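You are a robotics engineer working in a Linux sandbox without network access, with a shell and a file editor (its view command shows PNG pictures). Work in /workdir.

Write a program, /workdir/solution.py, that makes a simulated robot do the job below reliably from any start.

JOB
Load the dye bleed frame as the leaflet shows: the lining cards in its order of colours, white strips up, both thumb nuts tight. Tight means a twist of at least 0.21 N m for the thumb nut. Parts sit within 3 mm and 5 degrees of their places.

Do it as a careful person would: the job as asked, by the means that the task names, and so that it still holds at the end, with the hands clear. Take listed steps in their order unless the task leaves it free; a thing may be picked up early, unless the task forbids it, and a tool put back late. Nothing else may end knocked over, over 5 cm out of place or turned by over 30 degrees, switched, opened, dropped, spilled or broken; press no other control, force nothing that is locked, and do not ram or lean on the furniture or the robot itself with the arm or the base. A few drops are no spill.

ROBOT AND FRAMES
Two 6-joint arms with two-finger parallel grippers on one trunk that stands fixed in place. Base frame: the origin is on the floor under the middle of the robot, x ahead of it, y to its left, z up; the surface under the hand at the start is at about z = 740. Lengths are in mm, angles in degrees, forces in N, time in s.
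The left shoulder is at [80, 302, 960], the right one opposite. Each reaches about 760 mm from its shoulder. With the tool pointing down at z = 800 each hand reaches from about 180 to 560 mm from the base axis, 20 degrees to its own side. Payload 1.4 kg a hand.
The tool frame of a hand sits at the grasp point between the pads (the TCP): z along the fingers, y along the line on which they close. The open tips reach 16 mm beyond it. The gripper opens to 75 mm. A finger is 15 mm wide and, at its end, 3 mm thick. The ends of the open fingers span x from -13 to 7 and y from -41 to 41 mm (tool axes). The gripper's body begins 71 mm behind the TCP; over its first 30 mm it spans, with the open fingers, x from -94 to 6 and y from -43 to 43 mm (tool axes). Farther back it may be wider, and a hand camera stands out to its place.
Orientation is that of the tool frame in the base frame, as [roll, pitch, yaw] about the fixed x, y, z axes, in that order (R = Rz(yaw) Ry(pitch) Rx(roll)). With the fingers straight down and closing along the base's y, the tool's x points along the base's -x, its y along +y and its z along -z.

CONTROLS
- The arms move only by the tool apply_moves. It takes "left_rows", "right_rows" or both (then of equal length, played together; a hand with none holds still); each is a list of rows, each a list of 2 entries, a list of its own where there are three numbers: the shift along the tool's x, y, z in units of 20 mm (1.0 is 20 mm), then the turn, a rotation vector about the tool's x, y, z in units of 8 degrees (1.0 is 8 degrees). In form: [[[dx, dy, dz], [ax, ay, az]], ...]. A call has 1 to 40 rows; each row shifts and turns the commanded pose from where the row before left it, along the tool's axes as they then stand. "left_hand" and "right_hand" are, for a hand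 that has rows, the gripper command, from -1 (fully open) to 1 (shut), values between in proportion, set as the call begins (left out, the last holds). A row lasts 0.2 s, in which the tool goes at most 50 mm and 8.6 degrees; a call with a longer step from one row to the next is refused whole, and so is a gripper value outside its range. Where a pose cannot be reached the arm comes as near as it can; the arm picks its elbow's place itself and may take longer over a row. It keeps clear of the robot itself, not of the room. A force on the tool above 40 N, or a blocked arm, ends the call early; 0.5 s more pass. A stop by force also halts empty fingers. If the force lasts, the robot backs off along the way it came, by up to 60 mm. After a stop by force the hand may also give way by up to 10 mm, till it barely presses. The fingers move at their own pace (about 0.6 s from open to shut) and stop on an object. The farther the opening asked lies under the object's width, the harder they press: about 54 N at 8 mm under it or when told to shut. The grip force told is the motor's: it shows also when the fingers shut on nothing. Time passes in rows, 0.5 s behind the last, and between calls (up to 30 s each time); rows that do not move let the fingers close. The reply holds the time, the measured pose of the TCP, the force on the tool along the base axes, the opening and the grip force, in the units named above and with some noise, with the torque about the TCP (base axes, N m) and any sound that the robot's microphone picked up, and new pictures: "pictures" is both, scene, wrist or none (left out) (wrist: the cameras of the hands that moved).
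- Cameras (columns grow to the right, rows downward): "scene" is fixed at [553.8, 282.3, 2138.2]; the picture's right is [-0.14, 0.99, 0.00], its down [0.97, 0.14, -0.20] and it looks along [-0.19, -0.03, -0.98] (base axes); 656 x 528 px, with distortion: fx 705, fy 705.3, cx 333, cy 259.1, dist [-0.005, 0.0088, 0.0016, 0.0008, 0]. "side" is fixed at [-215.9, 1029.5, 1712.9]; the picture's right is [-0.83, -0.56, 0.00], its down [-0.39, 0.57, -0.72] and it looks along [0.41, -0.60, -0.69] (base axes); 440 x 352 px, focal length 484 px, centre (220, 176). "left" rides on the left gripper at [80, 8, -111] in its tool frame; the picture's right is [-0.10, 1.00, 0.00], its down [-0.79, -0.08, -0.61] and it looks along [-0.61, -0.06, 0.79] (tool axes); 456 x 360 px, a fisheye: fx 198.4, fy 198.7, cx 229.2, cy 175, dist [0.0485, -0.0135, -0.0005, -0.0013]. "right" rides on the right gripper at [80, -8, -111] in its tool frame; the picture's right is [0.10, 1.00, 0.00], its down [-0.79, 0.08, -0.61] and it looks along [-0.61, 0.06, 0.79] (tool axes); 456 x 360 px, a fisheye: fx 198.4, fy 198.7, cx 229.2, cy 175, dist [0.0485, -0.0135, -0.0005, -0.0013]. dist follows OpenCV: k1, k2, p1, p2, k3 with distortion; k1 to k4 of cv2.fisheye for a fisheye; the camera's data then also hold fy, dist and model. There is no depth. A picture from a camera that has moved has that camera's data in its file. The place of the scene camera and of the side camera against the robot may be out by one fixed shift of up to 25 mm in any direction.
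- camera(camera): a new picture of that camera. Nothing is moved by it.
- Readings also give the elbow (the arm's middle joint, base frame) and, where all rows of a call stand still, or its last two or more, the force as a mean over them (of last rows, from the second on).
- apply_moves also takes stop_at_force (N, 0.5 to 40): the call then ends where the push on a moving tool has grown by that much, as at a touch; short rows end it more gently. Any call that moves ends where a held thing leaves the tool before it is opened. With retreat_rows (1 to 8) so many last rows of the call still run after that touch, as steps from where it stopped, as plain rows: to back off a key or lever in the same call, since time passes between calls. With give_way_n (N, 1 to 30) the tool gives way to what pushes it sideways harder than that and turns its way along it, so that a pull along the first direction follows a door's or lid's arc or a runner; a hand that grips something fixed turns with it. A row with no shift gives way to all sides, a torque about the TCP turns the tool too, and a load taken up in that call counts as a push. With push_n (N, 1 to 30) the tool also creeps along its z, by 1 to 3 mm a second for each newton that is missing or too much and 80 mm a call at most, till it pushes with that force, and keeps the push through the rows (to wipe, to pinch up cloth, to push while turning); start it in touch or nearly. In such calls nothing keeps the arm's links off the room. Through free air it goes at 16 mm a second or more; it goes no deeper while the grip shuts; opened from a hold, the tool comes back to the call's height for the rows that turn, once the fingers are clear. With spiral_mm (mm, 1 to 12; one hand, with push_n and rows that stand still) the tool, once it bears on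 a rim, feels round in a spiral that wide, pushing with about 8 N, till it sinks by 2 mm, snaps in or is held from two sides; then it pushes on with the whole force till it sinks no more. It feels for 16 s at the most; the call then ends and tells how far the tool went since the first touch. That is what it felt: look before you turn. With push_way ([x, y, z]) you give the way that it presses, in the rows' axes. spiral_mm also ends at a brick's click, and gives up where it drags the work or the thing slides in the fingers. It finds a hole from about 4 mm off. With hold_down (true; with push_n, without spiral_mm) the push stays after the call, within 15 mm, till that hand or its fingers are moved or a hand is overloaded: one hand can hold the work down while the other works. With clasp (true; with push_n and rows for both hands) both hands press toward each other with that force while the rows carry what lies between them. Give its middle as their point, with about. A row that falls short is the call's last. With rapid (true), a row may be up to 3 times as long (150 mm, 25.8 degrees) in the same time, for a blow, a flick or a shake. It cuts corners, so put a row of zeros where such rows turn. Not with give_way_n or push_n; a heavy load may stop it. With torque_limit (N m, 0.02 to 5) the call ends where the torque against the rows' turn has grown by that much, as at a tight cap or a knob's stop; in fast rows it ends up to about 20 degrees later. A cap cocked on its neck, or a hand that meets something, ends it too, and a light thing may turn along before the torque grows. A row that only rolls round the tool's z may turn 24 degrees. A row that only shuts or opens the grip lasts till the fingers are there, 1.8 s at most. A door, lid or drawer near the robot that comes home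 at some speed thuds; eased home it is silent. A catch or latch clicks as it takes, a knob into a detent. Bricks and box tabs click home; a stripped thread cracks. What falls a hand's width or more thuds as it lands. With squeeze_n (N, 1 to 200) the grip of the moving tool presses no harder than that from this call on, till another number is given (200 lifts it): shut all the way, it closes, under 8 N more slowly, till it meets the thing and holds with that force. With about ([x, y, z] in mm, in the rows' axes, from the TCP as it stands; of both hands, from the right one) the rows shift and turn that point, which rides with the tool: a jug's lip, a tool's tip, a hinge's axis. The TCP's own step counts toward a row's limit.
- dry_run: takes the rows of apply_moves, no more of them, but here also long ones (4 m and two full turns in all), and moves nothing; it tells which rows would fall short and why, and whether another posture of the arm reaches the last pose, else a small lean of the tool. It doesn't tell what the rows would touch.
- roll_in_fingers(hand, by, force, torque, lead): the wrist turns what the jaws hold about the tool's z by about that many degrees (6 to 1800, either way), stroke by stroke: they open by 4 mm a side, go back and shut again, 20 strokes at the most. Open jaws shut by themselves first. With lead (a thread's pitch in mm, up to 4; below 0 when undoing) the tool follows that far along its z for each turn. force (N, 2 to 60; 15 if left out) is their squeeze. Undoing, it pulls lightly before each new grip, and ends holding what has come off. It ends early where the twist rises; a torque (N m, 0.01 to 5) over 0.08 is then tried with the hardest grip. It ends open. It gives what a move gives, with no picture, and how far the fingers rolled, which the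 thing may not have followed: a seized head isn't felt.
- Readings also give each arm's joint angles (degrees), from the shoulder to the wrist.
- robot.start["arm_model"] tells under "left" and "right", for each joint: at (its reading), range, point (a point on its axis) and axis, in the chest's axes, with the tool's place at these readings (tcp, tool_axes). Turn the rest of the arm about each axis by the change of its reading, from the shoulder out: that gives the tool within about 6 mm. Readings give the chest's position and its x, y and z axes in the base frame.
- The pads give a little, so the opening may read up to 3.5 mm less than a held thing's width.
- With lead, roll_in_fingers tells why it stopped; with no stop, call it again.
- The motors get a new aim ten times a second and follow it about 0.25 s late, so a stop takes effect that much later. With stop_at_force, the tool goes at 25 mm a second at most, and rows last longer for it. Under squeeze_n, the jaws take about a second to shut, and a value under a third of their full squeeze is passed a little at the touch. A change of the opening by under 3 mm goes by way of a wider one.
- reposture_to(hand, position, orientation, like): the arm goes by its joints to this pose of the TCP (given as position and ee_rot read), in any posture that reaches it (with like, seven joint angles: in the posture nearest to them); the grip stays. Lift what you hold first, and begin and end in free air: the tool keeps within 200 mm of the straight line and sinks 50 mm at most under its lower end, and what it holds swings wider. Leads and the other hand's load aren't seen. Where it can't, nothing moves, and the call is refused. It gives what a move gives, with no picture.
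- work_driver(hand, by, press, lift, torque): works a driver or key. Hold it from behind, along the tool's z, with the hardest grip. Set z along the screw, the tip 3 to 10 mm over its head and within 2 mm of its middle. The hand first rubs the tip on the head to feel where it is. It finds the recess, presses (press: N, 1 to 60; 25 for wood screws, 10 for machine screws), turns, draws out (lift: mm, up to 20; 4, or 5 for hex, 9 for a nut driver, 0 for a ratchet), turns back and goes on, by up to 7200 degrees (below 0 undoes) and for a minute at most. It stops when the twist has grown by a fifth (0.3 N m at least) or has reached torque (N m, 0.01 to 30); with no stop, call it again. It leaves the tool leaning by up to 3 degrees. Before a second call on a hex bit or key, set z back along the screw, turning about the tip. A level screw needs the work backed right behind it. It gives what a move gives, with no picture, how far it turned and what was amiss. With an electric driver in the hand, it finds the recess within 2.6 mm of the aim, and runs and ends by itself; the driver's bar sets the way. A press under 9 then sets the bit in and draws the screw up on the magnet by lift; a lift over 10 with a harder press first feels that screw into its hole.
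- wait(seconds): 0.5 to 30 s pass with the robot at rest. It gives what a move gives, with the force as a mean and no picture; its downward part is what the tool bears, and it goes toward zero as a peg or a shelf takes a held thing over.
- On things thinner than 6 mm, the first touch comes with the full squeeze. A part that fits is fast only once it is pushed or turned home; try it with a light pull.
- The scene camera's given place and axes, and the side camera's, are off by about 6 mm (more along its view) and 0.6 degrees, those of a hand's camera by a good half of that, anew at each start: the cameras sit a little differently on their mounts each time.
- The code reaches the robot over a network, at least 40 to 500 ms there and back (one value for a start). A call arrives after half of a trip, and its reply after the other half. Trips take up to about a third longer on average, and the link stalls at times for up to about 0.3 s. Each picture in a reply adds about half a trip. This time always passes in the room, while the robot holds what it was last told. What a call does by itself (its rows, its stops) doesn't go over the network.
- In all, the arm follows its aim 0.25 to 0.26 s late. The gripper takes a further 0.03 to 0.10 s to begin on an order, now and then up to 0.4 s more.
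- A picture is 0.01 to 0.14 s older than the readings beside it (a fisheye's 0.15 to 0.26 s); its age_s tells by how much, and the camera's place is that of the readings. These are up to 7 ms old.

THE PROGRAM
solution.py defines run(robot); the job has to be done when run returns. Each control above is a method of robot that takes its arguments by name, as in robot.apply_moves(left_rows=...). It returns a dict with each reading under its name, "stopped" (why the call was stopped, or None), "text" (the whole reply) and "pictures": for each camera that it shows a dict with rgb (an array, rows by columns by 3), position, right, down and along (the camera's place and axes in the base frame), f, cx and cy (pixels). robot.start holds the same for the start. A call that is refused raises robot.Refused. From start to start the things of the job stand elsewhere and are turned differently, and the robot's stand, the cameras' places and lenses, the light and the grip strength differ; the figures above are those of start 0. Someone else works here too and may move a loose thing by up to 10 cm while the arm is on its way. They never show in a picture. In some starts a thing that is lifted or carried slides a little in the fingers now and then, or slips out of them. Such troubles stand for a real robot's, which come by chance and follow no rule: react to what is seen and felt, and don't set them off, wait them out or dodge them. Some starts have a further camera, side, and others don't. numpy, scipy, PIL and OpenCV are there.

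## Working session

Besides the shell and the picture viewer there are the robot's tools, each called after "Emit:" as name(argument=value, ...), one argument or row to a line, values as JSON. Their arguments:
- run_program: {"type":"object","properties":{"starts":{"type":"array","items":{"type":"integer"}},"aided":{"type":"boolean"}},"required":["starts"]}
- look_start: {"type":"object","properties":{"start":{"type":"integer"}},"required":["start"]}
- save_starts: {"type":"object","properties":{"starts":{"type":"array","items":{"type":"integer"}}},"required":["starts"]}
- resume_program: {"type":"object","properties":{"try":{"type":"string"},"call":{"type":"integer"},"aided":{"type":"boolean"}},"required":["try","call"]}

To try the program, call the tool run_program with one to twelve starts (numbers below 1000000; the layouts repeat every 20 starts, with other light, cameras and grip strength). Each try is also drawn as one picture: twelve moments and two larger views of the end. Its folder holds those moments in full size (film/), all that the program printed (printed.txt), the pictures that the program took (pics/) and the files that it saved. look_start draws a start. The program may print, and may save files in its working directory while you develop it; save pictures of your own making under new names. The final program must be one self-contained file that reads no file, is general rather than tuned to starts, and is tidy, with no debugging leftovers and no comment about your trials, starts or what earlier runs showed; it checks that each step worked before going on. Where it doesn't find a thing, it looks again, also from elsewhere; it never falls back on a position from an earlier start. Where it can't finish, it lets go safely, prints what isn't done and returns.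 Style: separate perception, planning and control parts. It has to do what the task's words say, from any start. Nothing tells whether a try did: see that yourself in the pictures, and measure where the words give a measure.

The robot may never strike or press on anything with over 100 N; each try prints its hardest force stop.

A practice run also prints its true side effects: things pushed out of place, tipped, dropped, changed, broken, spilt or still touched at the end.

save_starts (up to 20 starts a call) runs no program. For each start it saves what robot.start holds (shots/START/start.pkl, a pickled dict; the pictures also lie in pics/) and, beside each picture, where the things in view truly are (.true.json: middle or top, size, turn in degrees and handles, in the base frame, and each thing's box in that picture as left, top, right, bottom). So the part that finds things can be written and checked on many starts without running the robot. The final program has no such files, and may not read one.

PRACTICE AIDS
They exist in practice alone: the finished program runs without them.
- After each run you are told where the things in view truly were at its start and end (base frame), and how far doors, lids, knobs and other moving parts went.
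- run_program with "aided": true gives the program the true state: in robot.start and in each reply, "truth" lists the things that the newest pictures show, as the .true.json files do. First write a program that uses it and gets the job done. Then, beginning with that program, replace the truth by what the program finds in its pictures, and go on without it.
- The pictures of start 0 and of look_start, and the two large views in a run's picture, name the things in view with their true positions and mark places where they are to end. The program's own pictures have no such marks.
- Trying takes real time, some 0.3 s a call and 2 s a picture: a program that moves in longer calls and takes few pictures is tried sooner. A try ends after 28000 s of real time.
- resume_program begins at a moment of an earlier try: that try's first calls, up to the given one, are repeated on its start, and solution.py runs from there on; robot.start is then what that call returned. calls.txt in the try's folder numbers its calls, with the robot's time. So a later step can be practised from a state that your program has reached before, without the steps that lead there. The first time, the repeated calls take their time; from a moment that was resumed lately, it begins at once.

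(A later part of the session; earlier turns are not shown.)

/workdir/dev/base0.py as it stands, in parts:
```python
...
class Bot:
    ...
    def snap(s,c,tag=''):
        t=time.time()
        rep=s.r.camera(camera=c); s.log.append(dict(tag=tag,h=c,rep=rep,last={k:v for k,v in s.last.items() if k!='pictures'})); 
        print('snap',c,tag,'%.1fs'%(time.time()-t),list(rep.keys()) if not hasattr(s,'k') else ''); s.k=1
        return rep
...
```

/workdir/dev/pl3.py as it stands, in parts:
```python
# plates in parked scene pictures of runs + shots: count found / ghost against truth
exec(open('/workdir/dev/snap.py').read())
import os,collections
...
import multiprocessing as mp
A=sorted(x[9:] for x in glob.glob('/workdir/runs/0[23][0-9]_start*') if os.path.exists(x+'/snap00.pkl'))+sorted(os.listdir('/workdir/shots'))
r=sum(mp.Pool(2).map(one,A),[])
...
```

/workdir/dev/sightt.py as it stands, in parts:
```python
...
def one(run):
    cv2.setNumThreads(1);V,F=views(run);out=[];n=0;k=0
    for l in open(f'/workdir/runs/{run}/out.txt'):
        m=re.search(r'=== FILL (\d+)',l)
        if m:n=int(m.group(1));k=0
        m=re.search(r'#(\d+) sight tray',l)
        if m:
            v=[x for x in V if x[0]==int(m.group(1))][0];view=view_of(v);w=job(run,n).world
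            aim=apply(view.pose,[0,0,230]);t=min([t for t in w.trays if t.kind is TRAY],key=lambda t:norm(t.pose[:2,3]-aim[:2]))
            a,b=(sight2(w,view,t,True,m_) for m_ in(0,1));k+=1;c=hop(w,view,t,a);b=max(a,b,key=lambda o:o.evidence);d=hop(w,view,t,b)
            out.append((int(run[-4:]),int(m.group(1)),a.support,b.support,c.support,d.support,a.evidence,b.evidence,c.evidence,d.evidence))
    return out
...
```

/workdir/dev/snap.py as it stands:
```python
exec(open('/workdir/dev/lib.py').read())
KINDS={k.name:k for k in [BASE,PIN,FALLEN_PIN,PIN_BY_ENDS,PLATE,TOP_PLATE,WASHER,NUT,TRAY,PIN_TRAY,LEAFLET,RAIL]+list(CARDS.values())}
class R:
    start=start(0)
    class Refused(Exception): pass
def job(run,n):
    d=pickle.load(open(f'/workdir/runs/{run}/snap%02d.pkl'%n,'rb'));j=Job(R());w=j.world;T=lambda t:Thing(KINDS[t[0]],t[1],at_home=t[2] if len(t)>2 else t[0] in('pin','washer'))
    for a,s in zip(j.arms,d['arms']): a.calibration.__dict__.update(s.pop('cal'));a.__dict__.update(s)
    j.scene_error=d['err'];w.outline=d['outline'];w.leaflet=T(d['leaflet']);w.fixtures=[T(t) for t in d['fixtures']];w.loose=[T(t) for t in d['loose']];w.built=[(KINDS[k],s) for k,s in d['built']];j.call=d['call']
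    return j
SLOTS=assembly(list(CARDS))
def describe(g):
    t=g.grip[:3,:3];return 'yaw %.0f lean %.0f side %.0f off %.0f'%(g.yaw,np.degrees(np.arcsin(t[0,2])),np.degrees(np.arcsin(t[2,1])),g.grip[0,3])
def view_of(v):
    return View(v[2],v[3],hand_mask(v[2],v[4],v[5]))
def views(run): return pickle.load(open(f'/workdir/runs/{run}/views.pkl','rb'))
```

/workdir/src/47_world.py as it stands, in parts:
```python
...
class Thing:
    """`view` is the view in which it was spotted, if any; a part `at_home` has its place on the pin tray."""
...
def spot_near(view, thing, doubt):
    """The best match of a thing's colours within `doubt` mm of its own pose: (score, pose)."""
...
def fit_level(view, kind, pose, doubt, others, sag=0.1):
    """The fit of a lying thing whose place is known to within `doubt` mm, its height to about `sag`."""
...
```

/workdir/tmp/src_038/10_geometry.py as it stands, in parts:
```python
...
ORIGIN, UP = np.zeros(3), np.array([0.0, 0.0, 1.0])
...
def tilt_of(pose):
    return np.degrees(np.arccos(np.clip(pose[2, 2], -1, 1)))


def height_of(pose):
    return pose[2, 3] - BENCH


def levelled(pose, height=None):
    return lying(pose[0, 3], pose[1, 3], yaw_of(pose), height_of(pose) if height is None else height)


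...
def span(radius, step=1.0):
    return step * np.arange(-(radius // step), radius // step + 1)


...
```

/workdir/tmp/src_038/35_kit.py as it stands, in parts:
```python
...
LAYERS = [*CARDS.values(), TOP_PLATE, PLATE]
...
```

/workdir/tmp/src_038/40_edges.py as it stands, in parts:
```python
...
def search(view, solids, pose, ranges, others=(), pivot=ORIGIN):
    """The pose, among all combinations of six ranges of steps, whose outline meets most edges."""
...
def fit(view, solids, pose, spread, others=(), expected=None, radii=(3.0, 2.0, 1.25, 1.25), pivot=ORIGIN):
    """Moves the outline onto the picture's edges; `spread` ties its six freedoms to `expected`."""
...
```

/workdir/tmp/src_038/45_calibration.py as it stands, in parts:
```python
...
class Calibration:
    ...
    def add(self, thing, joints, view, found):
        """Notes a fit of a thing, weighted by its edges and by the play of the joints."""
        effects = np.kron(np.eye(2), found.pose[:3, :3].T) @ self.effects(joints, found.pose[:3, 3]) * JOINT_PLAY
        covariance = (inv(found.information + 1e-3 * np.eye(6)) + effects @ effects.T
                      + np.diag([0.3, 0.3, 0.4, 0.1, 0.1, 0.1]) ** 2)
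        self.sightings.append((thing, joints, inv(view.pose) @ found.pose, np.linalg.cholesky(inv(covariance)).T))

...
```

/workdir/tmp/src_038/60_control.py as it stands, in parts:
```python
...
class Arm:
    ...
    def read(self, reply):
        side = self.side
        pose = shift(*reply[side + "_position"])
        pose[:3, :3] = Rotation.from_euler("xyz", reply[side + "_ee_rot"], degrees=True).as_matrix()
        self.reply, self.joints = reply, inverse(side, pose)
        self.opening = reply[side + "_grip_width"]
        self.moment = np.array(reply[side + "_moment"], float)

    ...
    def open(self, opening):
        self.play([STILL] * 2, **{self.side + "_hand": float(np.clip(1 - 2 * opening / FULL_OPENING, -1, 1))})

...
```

```bash
cd /workdir && sed -n 110,232p src/40_edges.py
```

```text
        scale = np.polyval([k[4], k[1], k[0], 1.0], square)
        x, y = (x * scale + 2 * k[2] * x * y + k[3] * (square + 2 * x * x),
                y * scale + k[2] * (square + 2 * y * y) + 2 * k[3] * x * y)
    return np.stack([picture["f"] * x + picture["cx"], picture.get("fy", picture["f"]) * y + picture["cy"]], -1)


def sample(image, pixels, interpolation=cv2.INTER_CUBIC):
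    return cv2.remap(image, pixels.astype(np.float32), None, interpolation, borderMode=cv2.BORDER_REPLICATE)


def hand_mask(picture, mount, opening):
    """The pixels of a hand camera's picture that show the hand itself, or nothing."""
    mask = np.zeros(picture["rgb"].shape[:2], np.uint8)
    finger = np.vstack([FINGER_OUTLINE, FINGER_ROOT]) + [0, opening / 2, 0]
    for sign in (1, -1):
        corners = project(picture, apply(inv(mount), finger * [1, sign, 1]))
        cv2.fillPoly(mask, [np.round(corners).astype(np.int32)], 1)
    mask[int(project(picture, apply(inv(mount), [0, 0, -52]))[1]):] = 1
    rows, columns = np.indices(mask.shape)
    mask[np.hypot(columns - picture["cx"], rows - picture["cy"]) > 1.1 * picture["f"]] = 1
    return cv2.dilate(mask, np.ones((7, 7), np.uint8)) > 0


def visible_outline(view, solids, pose, others=()):
    """The outline of the solids without what they, other (solids, pose) pairs or the hand hide."""
    outline = np.vstack([solid.outline(apply(inv(pose), view.pose[:3, 3])) for solid in solids])
    outline = outline[view.shows(view.project(apply(pose, outline[:, :3])))]
    points = apply(pose, outline[:, :3])
    return outline[~(view.hidden(points, [(solids, pose)], -0.3) | view.hidden(points, others, 1.2))]


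def in_picture(view, outline, pose):
    """Pixels of an outline, and the normals that point out of the solid."""
    pixels = view.project(apply(pose, outline[:, :3]))
    along = unit(view.project(apply(pose, outline[:, :3] + 0.1 * outline[:, 3:6])) - pixels)
    return pixels, np.c_[-along[:, 1], along[:, 0]]


def search(view, solids, pose, ranges, others=(), pivot=ORIGIN):
    """The pose, among all combinations of six ranges of steps, whose outline meets most edges."""
    outline = visible_outline(view, solids, pose, others)
    if len(outline) < 6:
        return pose
    outline = outline[::1 + len(outline) // 150]
    _, normals = in_picture(view, outline, pose)
    smooth = cv2.GaussianBlur(np.sqrt(view.light), (0, 0), 0.9)
    slopes = [cv2.Sobel(smooth, cv2.CV_32F, *order, scale=1 / 8) for order in ((1, 0), (0, 1))]
    shifts = np.array(list(itertools.product(*ranges[:3])), float)
    best_score, best = -np.inf, pose
    for turns in itertools.product(*ranges[3:]):
        turned = motion(np.r_[ORIGIN, turns], pivot)
        pixels = view.project(apply(pose, apply(turned, outline[:, :3])[None] + shifts[:, None]))
        du, dv = (sample(slope, pixels, cv2.INTER_LINEAR) for slope in slopes)
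        across = du * normals[:, :1] + dv * normals[:, 1:]
        along = du * normals[:, 1:] - dv * normals[:, :1]
        size = norm(across, axis=2) * (across.sum(axis=2) * outline[:, 6] <= 0)
        size = (size - norm(along, axis=2)).clip(0)
        scores = (size / (size + 0.04) * view.shows(pixels)).mean(axis=1)
        if scores.max() > best_score:
            best_score, best = scores.max(), pose @ shift(*shifts[scores.argmax()]) @ turned
    return best


class Fit:
    """A fitted pose, the share of the outline that has an edge, the evidence that speaks for it
    (clear edges less missing ones), and the edges' information."""

    def __init__(self, pose, support=0.0, evidence=0.0, information=None):
        self.pose, self.support, self.evidence, self.information = pose, support, evidence, information


def fit(view, solids, pose, spread, others=(), expected=None, radii=(3.0, 2.0, 1.25, 1.25), pivot=ORIGIN):
    """Moves the outline onto the picture's edges; `spread` ties its six freedoms to `expected`."""
    expected = pose if expected is None else expected
    stiffness = np.diag(1 / np.square(np.asarray(spread, float)))
    for radius in radii:
        outline = visible_outline(view, solids, pose, others)
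        if len(outline) < 6:
            return Fit(pose)
        pixels, normals = in_picture(view, outline, pose)
        effects = np.column_stack([
            ((view.project(apply(pose @ motion(step, pivot), outline[:, :3])) - pixels) * normals).sum(axis=1)
            for step in 0.01 * np.eye(6)]) / 0.01
        offsets, strengths = view.edges(pixels, normals, outline[:, 6], radius)
        strayed, change, rows = as_step(inv(expected) @ pose, pivot), np.zeros(6), np.arange(len(outline))
        for scale in radius * np.array([0.7, 0.5, 0.35, 0.35]):
            misses = offsets - (effects @ change)[:, None]
            chosen = (np.sqrt(strengths) * np.exp(-(misses / radius) ** 2)).argmax(axis=1)
            miss, strength = misses[rows, chosen], strengths[rows, chosen]
            weights = strength / (strength + 0.04) / (1 + (miss / scale) ** 2) ** 2 / EDGE_NOISE ** 2
            information = effects.T @ (weights[:, None] * effects)
            change = np.linalg.solve(information + stiffness,
                                     effects.T @ (weights * offsets[rows, chosen]) - stiffness @ strayed)
        pose = pose @ motion(change, pivot)
    met, clarity = (strength > 0) & (np.abs(miss) < 0.7), strength / (strength + 0.04) * np.exp(-(miss / 0.8) ** 2)
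    return Fit(pose, met.mean(), np.sum(clarity - 0.3), information)


class Fingers:
    """The outline of both fingers at some opening."""

    planes = None

    def __init__(self, opening):
        corners = FINGER_OUTLINE + [0, opening / 2, 0]
        one = np.vstack([line(start, end, -1, trim=0.8) for start, end in zip(corners[:-1], corners[1:])])
        self.edges = np.vstack([one, reversed_outline(one * [1, -1, 1, 1, -1, 1, 1])])

    def outline(self, eye):
        return self.edges


def measure_mount(picture, side, opening):
    """The hand camera's true pose in the tool frame, from where it sees the fingers."""
    view, fingers = View(picture, np.eye(4)), [Fingers(opening)]
    nominal = inv(camera_mount(side))
    start = search(view, fingers, nominal, [span(9), span(9), span(5, 5), [0], [0], [0]])
    found = fit(view, fingers, start, [4, 4, 4, 0.3, 0.3, 0.3], expected=nominal, radii=(5, 4, 3, 2, 1.25, 1.25))
    return inv(found.pose), found.support
```

```bash
cd /workdir && cat > dev/lean1.py <<'EOF'
exec(open('/workdir/dev/snap.py').read())
import re,os
def fit_leaning(view, kind, pose, others):
    pivot = kind.face * UP
    steps=[span(10, 2), span(10, 2), span(6, 6), span(24, 6), span(12, 12), span(4, 4)]
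    start = search(view, kind.solids, levelled(pose), steps, others, pivot)
    return fit(view, kind.solids, start, [6, 6, 3, 8, 8, 4], others, radii=(4, 3, 2, 1.25, 1.25), pivot=pivot)
def one(run):
    cv2.setNumThreads(1);V,F=views(run);out=[];seen=set()
    sup={int(m.group(2)):float(m.group(1)) for l in open(f'/workdir/runs/{run}/out.txt') for m in [re.search(r'level .* sup (\S+) ev .* v(\d+)',l)] if m}
    for n,tag,vi,name,pose,res,others in F:
        if tag=='level' and KINDS[name] in LAYERS and vi not in seen:
            seen.add(vi)
            if sup.get(n,1)<.72:
                v=view_of(V[vi]);k=KINDS[name];o=[(KINDS[a].solids,p) for a,p in others if a in KINDS]
                t0=time.time();_,s=spot_near(v,Thing(k,pose),30);a=fit_level(v,k,s,7,o,4.5);b=fit_leaning(v,k,s,o)
                out.append('%s v%d %s prior tilt %.0f z %.0f sup %.2f | level %.2f ev %.0f | lean %.2f ev %.0f tilt %.0f at %s %.1fs'%(run,n,name,tilt_of(pose),height_of(pose),sup[n],a.support,a.evidence,b.support,b.evidence,tilt_of(b.pose),(b.pose[:3,3]-[0,0,740]).round(),time.time()-t0))
    return out[:9]
import multiprocessing as mp
A=sorted(x[14:] for x in glob.glob('/workdir/runs/0[23][0-9]_start*') if os.path.exists(x+'/views.pkl') and x[14:17]>='029')
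for l in sum(mp.Pool(2).map(one,A),[]): print(l)
EOF
time python3 dev/lean1.py
```

```text
029_start5001 v117 red card prior tilt 0 z 0 sup 0.26 | level 1.00 ev 108 | lean 1.00 ev 109 tilt 1 at [366.  89.   1.] 0.7s
029_start5001 v163 green card prior tilt 0 z 12 sup 0.45 | level 0.83 ev 67 | lean 0.84 ev 68 tilt 1 at [413.  -2.  15.] 0.7s
029_start5001 v166 green card prior tilt 23 z 11 sup 0.47 | level 0.92 ev 80 | lean 0.91 ev 80 tilt 0 at [411.  -4.  14.] 0.6s
029_start5001 v300 top plate prior tilt 0 z 12 sup 0.52 | level 0.74 ev 66 | lean 0.74 ev 66 tilt 1 at [627. -75.  12.] 0.8s
029_start5001 v306 top plate prior tilt 0 z 12 sup 0.61 | level 0.86 ev 77 | lean 0.64 ev 46 tilt 6 at [574. -97.  11.] 0.8s
029_start5001 v309 top plate prior tilt 0 z 12 sup 0.59 | level 0.87 ev 82 | lean 0.63 ev 47 tilt 3 at [573. -97.  13.] 0.8s
029_start5001 v312 top plate prior tilt 0 z 12 sup 0.55 | level 0.88 ev 86 | lean 0.64 ev 52 tilt 9 at [577. -97.   7.] 0.8s
029_start5001 v315 top plate prior tilt 0 z 12 sup 0.58 | level 0.86 ev 92 | lean 0.66 ev 56 tilt 4 at [574. -98.  12.] 0.8s
029_start5001 v318 top plate prior tilt 0 z 12 sup 0.61 | level 0.88 ev 94 | lean 0.67 ev 58 tilt 6 at [574. -97.  11.] 0.8s
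029_start5004 v149 green card prior tilt 0 z 12 sup 0.60 | level 0.61 ev 40 | lean 0.61 ev 41 tilt 1 at [413. -43.  14.] 0.7s
029_start5004 v239 purple card prior tilt 0 z 12 sup 0.65 | level 0.88 ev 82 | lean 0.86 ev 81 tilt 1 at [ 405. -151.   16.] 0.6s
029_start5006 v145 green card prior tilt 0 z 12 sup 0.48 | level 0.98 ev 80 | lean 0.97 ev 80 tilt 0 at [448. -32.  14.] 0.6s
029_start5006 v149 green card prior tilt 0 z 12 sup 0.71 | level 0.84 ev 56 | lean 0.83 ev 56 tilt 1 at [451. -31.  14.] 0.6s
029_start5006 v196 yellow card prior tilt 0 z 12 sup 0.48 | level 0.85 ev 69 | lean 0.88 ev 70 tilt 1 at [535. -34.   9.] 0.6s
029_start5006 v198 yellow card prior tilt 0 z 12 sup 0.62 | level 0.82 ev 60 | lean 0.61 ev 40 tilt 1 at [535. -32.  12.] 0.6s
029_start5006 v200 yellow card prior tilt 0 z 12 sup 0.65 | level 0.84 ev 64 | lean 0.64 ev 38 tilt 1 at [534. -33.  12.] 0.6s
029_start5006 v203 yellow card prior tilt 0 z 12 sup 0.68 | level 0.86 ev 62 | lean 0.86 ev 62 tilt 0 at [456. -49.  14.] 0.6s
029_start5006 v294 top plate prior tilt 0 z 12 sup 0.21 | level 0.64 ev 41 | lean 0.47 ev 15 tilt 8 at [628. -91.  15.] 0.7s
029_start5006 v299 top plate prior tilt 17 z 12 sup 0.14 | level 0.73 ev 83 | lean 0.84 ev 89 tilt 2 at [ 580. -113.   13.] 0.8s
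029_start5006 v306 top plate prior tilt 0 z 12 sup 0.22 | level 0.74 ev 60 | lean 0.73 ev 59 tilt 1 at [396. -91.  14.] 0.6s
029_start5007 v284 top plate prior tilt 0 z 12 sup 0.70 | level 0.69 ev 56 | lean 0.60 ev 40 tilt 6 at [566. -56.  17.] 0.9s
029_start5009 v87 plate prior tilt 0 z 12 sup 0.47 | level 0.88 ev 71 | lean 0.88 ev 72 tilt 1 at [432. 422.  14.] 0.6s
029_start5009 v201 plate prior tilt 0 z 12 sup 0.56 | level 1.00 ev 91 | lean 1.00 ev 91 tilt 1 at [528. 453.  14.] 0.5s
029_start5009 v248 plate prior tilt 0 z 12 sup 0.61 | level 0.99 ev 90 | lean 0.98 ev 89 tilt 1 at [495. 560.  16.] 0.5s
029_start5012 v271 top plate prior tilt 0 z 12 sup 0.65 | level 0.63 ev 36 | lean 0.59 ev 29 tilt 7 at [569. -52.  11.] 0.8s
029_start5013 v206 green card prior tilt 0 z 12 sup 0.70 | level 0.71 ev 34 | lean 0.66 ev 29 tilt 2 at [329. -50.  20.] 0.7s
029_start5013 v333 top plate prior tilt 0 z 12 sup 0.65 | level 0.65 ev 25 | lean 0.64 ev 26 tilt 1 at [538. -79.  15.] 0.7s
029_start5013 v335 top plate prior tilt 0 z 12 sup 0.61 | level 0.61 ev 23 | lean 0.54 ev 13 tilt 1 at [539. -76.  17.] 0.7s
029_start5016 v190 yellow card prior tilt 0 z 12 sup 0.71 | level 0.82 ev 59 | lean 0.70 ev 40 tilt 1 at [484. -70.  13.] 0.7s
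029_start5019 v333 top plate prior tilt 19 z 19 sup 0.07 | level 0.29 ev -17 | lean 0.32 ev -10 tilt 17 at [645. 210.  22.] 0.8s
029_start5019 v347 top plate prior tilt 10 z 11 sup 0.22 | level 0.20 ev -53 | lean 0.28 ev -33 tilt 26 at [622. 378.   8.] 0.8s
029_start5019 v361 top plate prior tilt 0 z 12 sup 0.15 | level 0.22 ev -36 | lean 0.36 ev -19 tilt 27 at [640. 402.  22.] 0.6s
032_start6001 v73 plate prior tilt 0 z 12 sup 0.70 | level 0.99 ev 86 | lean 0.99 ev 86 tilt 1 at [390. 501.  13.] 0.5s
032_start6001 v131 plate prior tilt 0 z 12 sup 0.69 | level 0.99 ev 88 | lean 0.99 ev 87 tilt 1 at [490. 492.  13.] 0.5s
032_start6001 v171 plate prior tilt 0 z 12 sup 0.53 | level 0.81 ev 62 | lean 0.83 ev 62 tilt 1 at [398. 612.  14.] 0.5s
032_start6001 v196 yellow card prior tilt 0 z 12 sup 0.70 | level 0.68 ev 35 | lean 0.71 ev 35 tilt 1 at [509. -25.  13.] 0.7s
032_start6001 v216 plate prior tilt 0 z 12 sup 0.61 | level 0.99 ev 84 | lean 0.99 ev 85 tilt 1 at [498. 603.  14.] 0.5s
032_start6002 v329 top plate prior tilt 0 z 12 sup 0.69 | level 0.69 ev 53 | lean 0.88 ev 84 tilt 1 at [519. -73.  16.] 0.7s
032_start6006 v205 yellow card prior tilt 0 z 12 sup 0.65 | level 0.65 ev 40 | lean 0.65 ev 41 tilt 1 at [544. -33.  12.] 0.7s
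032_start6006 v207 yellow card prior tilt 0 z 12 sup 0.60 | level 0.61 ev 26 | lean 0.62 ev 28 tilt 2 at [544. -32.  12.] 0.6s
032_start6006 v303 top plate prior tilt 0 z 12 sup 0.65 | level 0.66 ev 37 | lean 0.61 ev 39 tilt 4 at [641. -89.  13.] 0.8s
032_start6011 v253 top plate prior tilt 0 z 12 sup 0.71 | level 0.71 ev 53 | lean 0.71 ev 53 tilt 1 at [485. -29.  16.] 0.7s
032_start6013 v295 plate prior tilt 26 z 16 sup 0.52 | level 0.63 ev 33 | lean 0.66 ev 34 tilt 4 at [341. 101.  24.] 0.6s
032_start6013 v298 plate prior tilt 16 z 14 sup 0.55 | level 0.44 ev 5 | lean 0.82 ev 49 tilt 2 at [327. 105.  14.] 0.5s
032_start6013 v300 plate prior tilt 16 z 14 sup 0.54 | level 0.39 ev -4 | lean 0.46 ev 1 tilt 26 at [377.  79.  15.] 0.8s
032_start6013 v346 plate prior tilt 0 z 12 sup 0.56 | level 0.33 ev -17 | lean 0.43 ev 2 tilt 22 at [528.  17.  17.] 0.6s
032_start6013 v359 plate prior tilt 0 z 12 sup 0.44 | level 0.44 ev 3 | lean 0.63 ev 32 tilt 5 at [509. 434.  -4.] 0.5s
032_start6013 v368 plate prior tilt 9 z 8 sup 0.65 | level 0.50 ev 22 | lean 0.75 ev 53 tilt 15 at [ 460. -112.   -9.] 0.5s
032_start6013 v371 plate prior tilt 0 z 12 sup 0.55 | level 0.43 ev 3 | lean 0.46 ev 6 tilt 8 at [508. 555.  20.] 0.5s
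032_start6013 v373 plate prior tilt 0 z 12 sup 0.56 | level 0.44 ev -4 | lean 0.55 ev 5 tilt 12 at [557. 567.  10.] 0.6s
032_start6013 v382 plate prior tilt 0 z 0 sup 0.00 | level 0.46 ev 4 | lean 0.46 ev 8 tilt 21 at [656. 255.  -4.] 0.6s
032_start6014 v332 top plate prior tilt 0 z 12 sup 0.34 | level 0.48 ev 22 | lean 0.66 ev 65 tilt 4 at [570.  28.   5.] 0.8s
032_start6017 v274 top plate prior tilt 0 z 12 sup 0.69 | level 0.70 ev 43 | lean 0.71 ev 43 tilt 1 at [558. -21.  14.] 0.7s
038_start7003 v182 yellow card prior tilt 0 z 12 sup 0.70 | level 0.69 ev 39 | lean 0.87 ev 63 tilt 1 at [494. -21.  14.] 0.7s
038_start7004 v340 top plate prior tilt 0 z 12 sup 0.70 | level 0.70 ev 47 | lean 0.67 ev 48 tilt 4 at [ 612. -107.   13.] 0.8s
038_start7005 v96 red card prior tilt 0 z 12 sup 0.69 | level 0.70 ev 50 | lean 0.97 ev 90 tilt 1 at [ 371. -201.   17.] 0.7s
038_start7005 v184 yellow card prior tilt 0 z 12 sup 0.69 | level 0.69 ev 45 | lean 0.71 ev 46 tilt 1 at [381. -95.  14.] 0.7s
038_start7005 v229 plate prior tilt 0 z 0 sup 0.00 | level 0.65 ev 27 | lean 0.64 ev 35 tilt 7 at [632. 202.  -8.] 0.5s
038_start7005 v241 plate prior tilt 0 z 0 sup 0.00 | level 0.71 ev 29 | lean 0.59 ev 31 tilt 41 at [629. 202.   7.] 0.6s
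038_start7005 v261 plate prior tilt 0 z 0 sup 0.00 | level 0.66 ev 29 | lean 0.60 ev 31 tilt 6 at [629. 201.  -6.] 0.5s
038_start7005 v325 plate prior tilt 0 z 0 sup 0.00 | level 0.53 ev 14 | lean 0.66 ev 46 tilt 22 at [616.  87.   9.] 0.5s
038_start7005 v337 plate prior tilt 0 z 0 sup 0.00 | level 0.44 ev 10 | lean 0.57 ev 27 tilt 15 at [619.  82.   7.] 0.5s
038_start7005 v349 plate prior tilt 0 z 0 sup 0.70 | level 0.65 ev 26 | lean 0.58 ev 34 tilt 41 at [636. 205.  -2.] 0.6s
038_start7007 v109 red card prior tilt 0 z 12 sup 0.64 | level 0.65 ev 37 | lean 0.82 ev 65 tilt 1 at [ 468. -111.   15.] 0.7s
038_start7007 v111 red card prior tilt 0 z 12 sup 0.56 | level 0.56 ev 28 | lean 0.62 ev 29 tilt 1 at [ 467. -114.   14.] 0.7s
038_start7008 v103 red card prior tilt 0 z 12 sup 0.68 | level 0.88 ev 75 | lean 0.69 ev 45 tilt 1 at [ 422. -174.   15.] 0.6s
038_start7008 v105 red card prior tilt 0 z 12 sup 0.65 | level 0.94 ev 73 | lean 0.65 ev 32 tilt 1 at [ 420. -176.   15.] 0.6s
038_start7009 v318 top plate prior tilt 0 z 12 sup 0.60 | level 0.30 ev -25 | lean 0.80 ev 66 tilt 17 at [558. -89.  10.] 0.7s
038_start7009 v320 top plate prior tilt 0 z 12 sup 0.53 | level 0.54 ev 36 | lean 0.98 ev 107 tilt 18 at [558. -90.   9.] 0.6s
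038_start7009 v322 top plate prior tilt 0 z 12 sup 0.48 | level 0.53 ev 34 | lean 0.58 ev 39 tilt 8 at [558. -93.   6.] 0.7s
038_start7009 v330 top plate prior tilt 22 z 10 sup 0.67 | level 0.61 ev 34 | lean 0.71 ev 69 tilt 27 at [550. -90.   7.] 0.7s
038_start7009 v355 top plate prior tilt 15 z 7 sup 0.67 | level 0.76 ev 86 | lean 0.81 ev 96 tilt 4 at [ 571. -106.    6.] 0.7s
038_start7013 v285 top plate prior tilt 0 z 12 sup 0.60 | level 0.85 ev 61 | lean 0.56 ev 30 tilt 1 at [540. -73.  20.] 0.7s
038_start7013 v287 top plate prior tilt 0 z 12 sup 0.71 | level 0.72 ev 53 | lean 0.75 ev 54 tilt 1 at [538. -78.  16.] 0.7s
038_start7014 v255 top plate prior tilt 0 z 12 sup 0.66 | level 0.94 ev 92 | lean 0.94 ev 92 tilt 1 at [531. -29.  16.] 0.7s
038_start7016 v292 top plate prior tilt 0 z 12 sup 0.70 | level 0.71 ev 50 | lean 0.65 ev 46 tilt 3 at [ 573. -137.   13.] 0.8s
039_start7009 v2 top plate prior tilt 0 z 12 sup 0.30 | level 0.30 ev -25 | lean 0.76 ev 59 tilt 17 at [558. -89.   9.] 0.8s
039_start7009 v5 top plate prior tilt 0 z 12 sup 0.28 | level 0.28 ev -28 | lean 0.76 ev 65 tilt 17 at [558. -90.   9.] 0.8s
039_start7009 v8 top plate prior tilt 0 z 12 sup 0.26 | level 0.26 ev -35 | lean 0.67 ev 46 tilt 17 at [558. -89.   9.] 0.7s
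039_start7009 v11 top plate prior tilt 0 z 12 sup 0.31 | level 0.30 ev -25 | lean 0.77 ev 64 tilt 17 at [558. -89.   9.] 0.7s
039_start7009 v22 top plate prior tilt 0 z 12 sup 0.47 | level 0.37 ev -13 | lean 0.79 ev 69 tilt 17 at [558. -89.   9.] 0.7s
039_start7009 v26 top plate prior tilt 0 z 12 sup 0.32 | level 0.52 ev 32 | lean 0.65 ev 56 tilt 16 at [557. -93.  11.] 0.6s
039_start7009 v39 top plate prior tilt 0 z 12 sup 0.46 | level 0.35 ev -19 | lean 0.68 ev 45 tilt 17 at [558. -89.   9.] 0.7s
039_start7009 v41 top plate prior tilt 0 z 12 sup 0.33 | level 0.52 ev 30 | lean 0.71 ev 64 tilt 17 at [558. -93.  11.] 0.6s
039_start7009 v54 top plate prior tilt 0 z 12 sup 0.45 | level 0.43 ev -7 | lean 0.82 ev 71 tilt 17 at [557. -89.   9.] 0.8s
real	0m39.230s
user	1m4.264s
sys	0m3.450s
```

```bash
cd /workdir; wc -l src/*.py; cat dev/lean1.py; cat dev/dragt.py; cat mk.sh
```

```text
    83 src/10_geometry.py
    77 src/20_arm_model.py
   167 src/30_solids.py
    74 src/35_kit.py
   230 src/40_edges.py
   133 src/42_spotting.py
    85 src/45_calibration.py
   485 src/47_world.py
   431 src/50_planning.py
   194 src/60_control.py
   173 src/65_insertion.py
   455 src/70_job.py
  2587 total
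exec(open('/workdir/dev/snap.py').read())
import re,os
def fit_leaning(view, kind, pose, others):
    pivot = kind.face * UP
    steps=[span(10, 2), span(10, 2), span(6, 6), span(24, 6), span(12, 12), span(4, 4)]
    start = search(view, kind.solids, levelled(pose), steps, others, pivot)
    return fit(view, kind.solids, start, [6, 6, 3, 8, 8, 4], others, radii=(4, 3, 2, 1.25, 1.25), pivot=pivot)
def one(run):
    cv2.setNumThreads(1);V,F=views(run);out=[];seen=set()
    sup={int(m.group(2)):float(m.group(1)) for l in open(f'/workdir/runs/{run}/out.txt') for m in [re.search(r'level .* sup (\S+) ev .* v(\d+)',l)] if m}
    for n,tag,vi,name,pose,res,others in F:
        if tag=='level' and KINDS[name] in LAYERS and vi not in seen:
            seen.add(vi)
            if sup.get(n,1)<.72:
                v=view_of(V[vi]);k=KINDS[name];o=[(KINDS[a].solids,p) for a,p in others if a in KINDS]
                t0=time.time();_,s=spot_near(v,Thing(k,pose),30);a=fit_level(v,k,s,7,o,4.5);b=fit_leaning(v,k,s,o)
                out.append('%s v%d %s prior tilt %.0f z %.0f sup %.2f | level %.2f ev %.0f | lean %.2f ev %.0f tilt %.0f at %s %.1fs'%(run,n,name,tilt_of(pose),height_of(pose),sup[n],a.support,a.evidence,b.support,b.evidence,tilt_of(b.pose),(b.pose[:3,3]-[0,0,740]).round(),time.time()-t0))
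    return out[:9]
import multiprocessing as mp
A=sorted(x[14:] for x in glob.glob('/workdir/runs/0[23][0-9]_start*') if os.path.exists(x+'/views.pkl') and x[14:17]>='029')
for l in sum(mp.Pool(2).map(one,A),[]): print(l)

# ---- harness: resume with the top plate at the reach limit
RESUME='/workdir/runs/%s/snap13.pkl'%{'6014':'032_start6014','7009':'038_start7009'}[os.getcwd().rstrip('/')[-4:]]
_restore=restore
def restore(j,path):
    _restore(j,path);j.scene=None;j.world.loose=[t for t in j.world.loose if t.kind is not TOP_PLATE]
    for a in j.arms: a.take_aim()
    f=j.fill
    def fill(s):
        if s.kind is WASHER: raise Stop()
        return f(s)
    j.fill=fill
wrapf(Arm,'follow',lambda r,a,p,in_touch=False:in_touch and say('     follow',a.pose[:3,3],a.force))
#!/bin/sh
# mk.sh final | mk.sh [LIMIT [SNAPSHOT]]
cd /workdir
if [ "$1" = final ]; then cat src/*.py > solution.py
else (cat src/*.py dev/trace.py; echo "LIMIT=${1:-99};RESUME='$2'") > solution.py; fi
python3 -c "import ast;ast.parse(open('solution.py').read())"; python3 -m pyflakes solution.py 2>/dev/null | head
```

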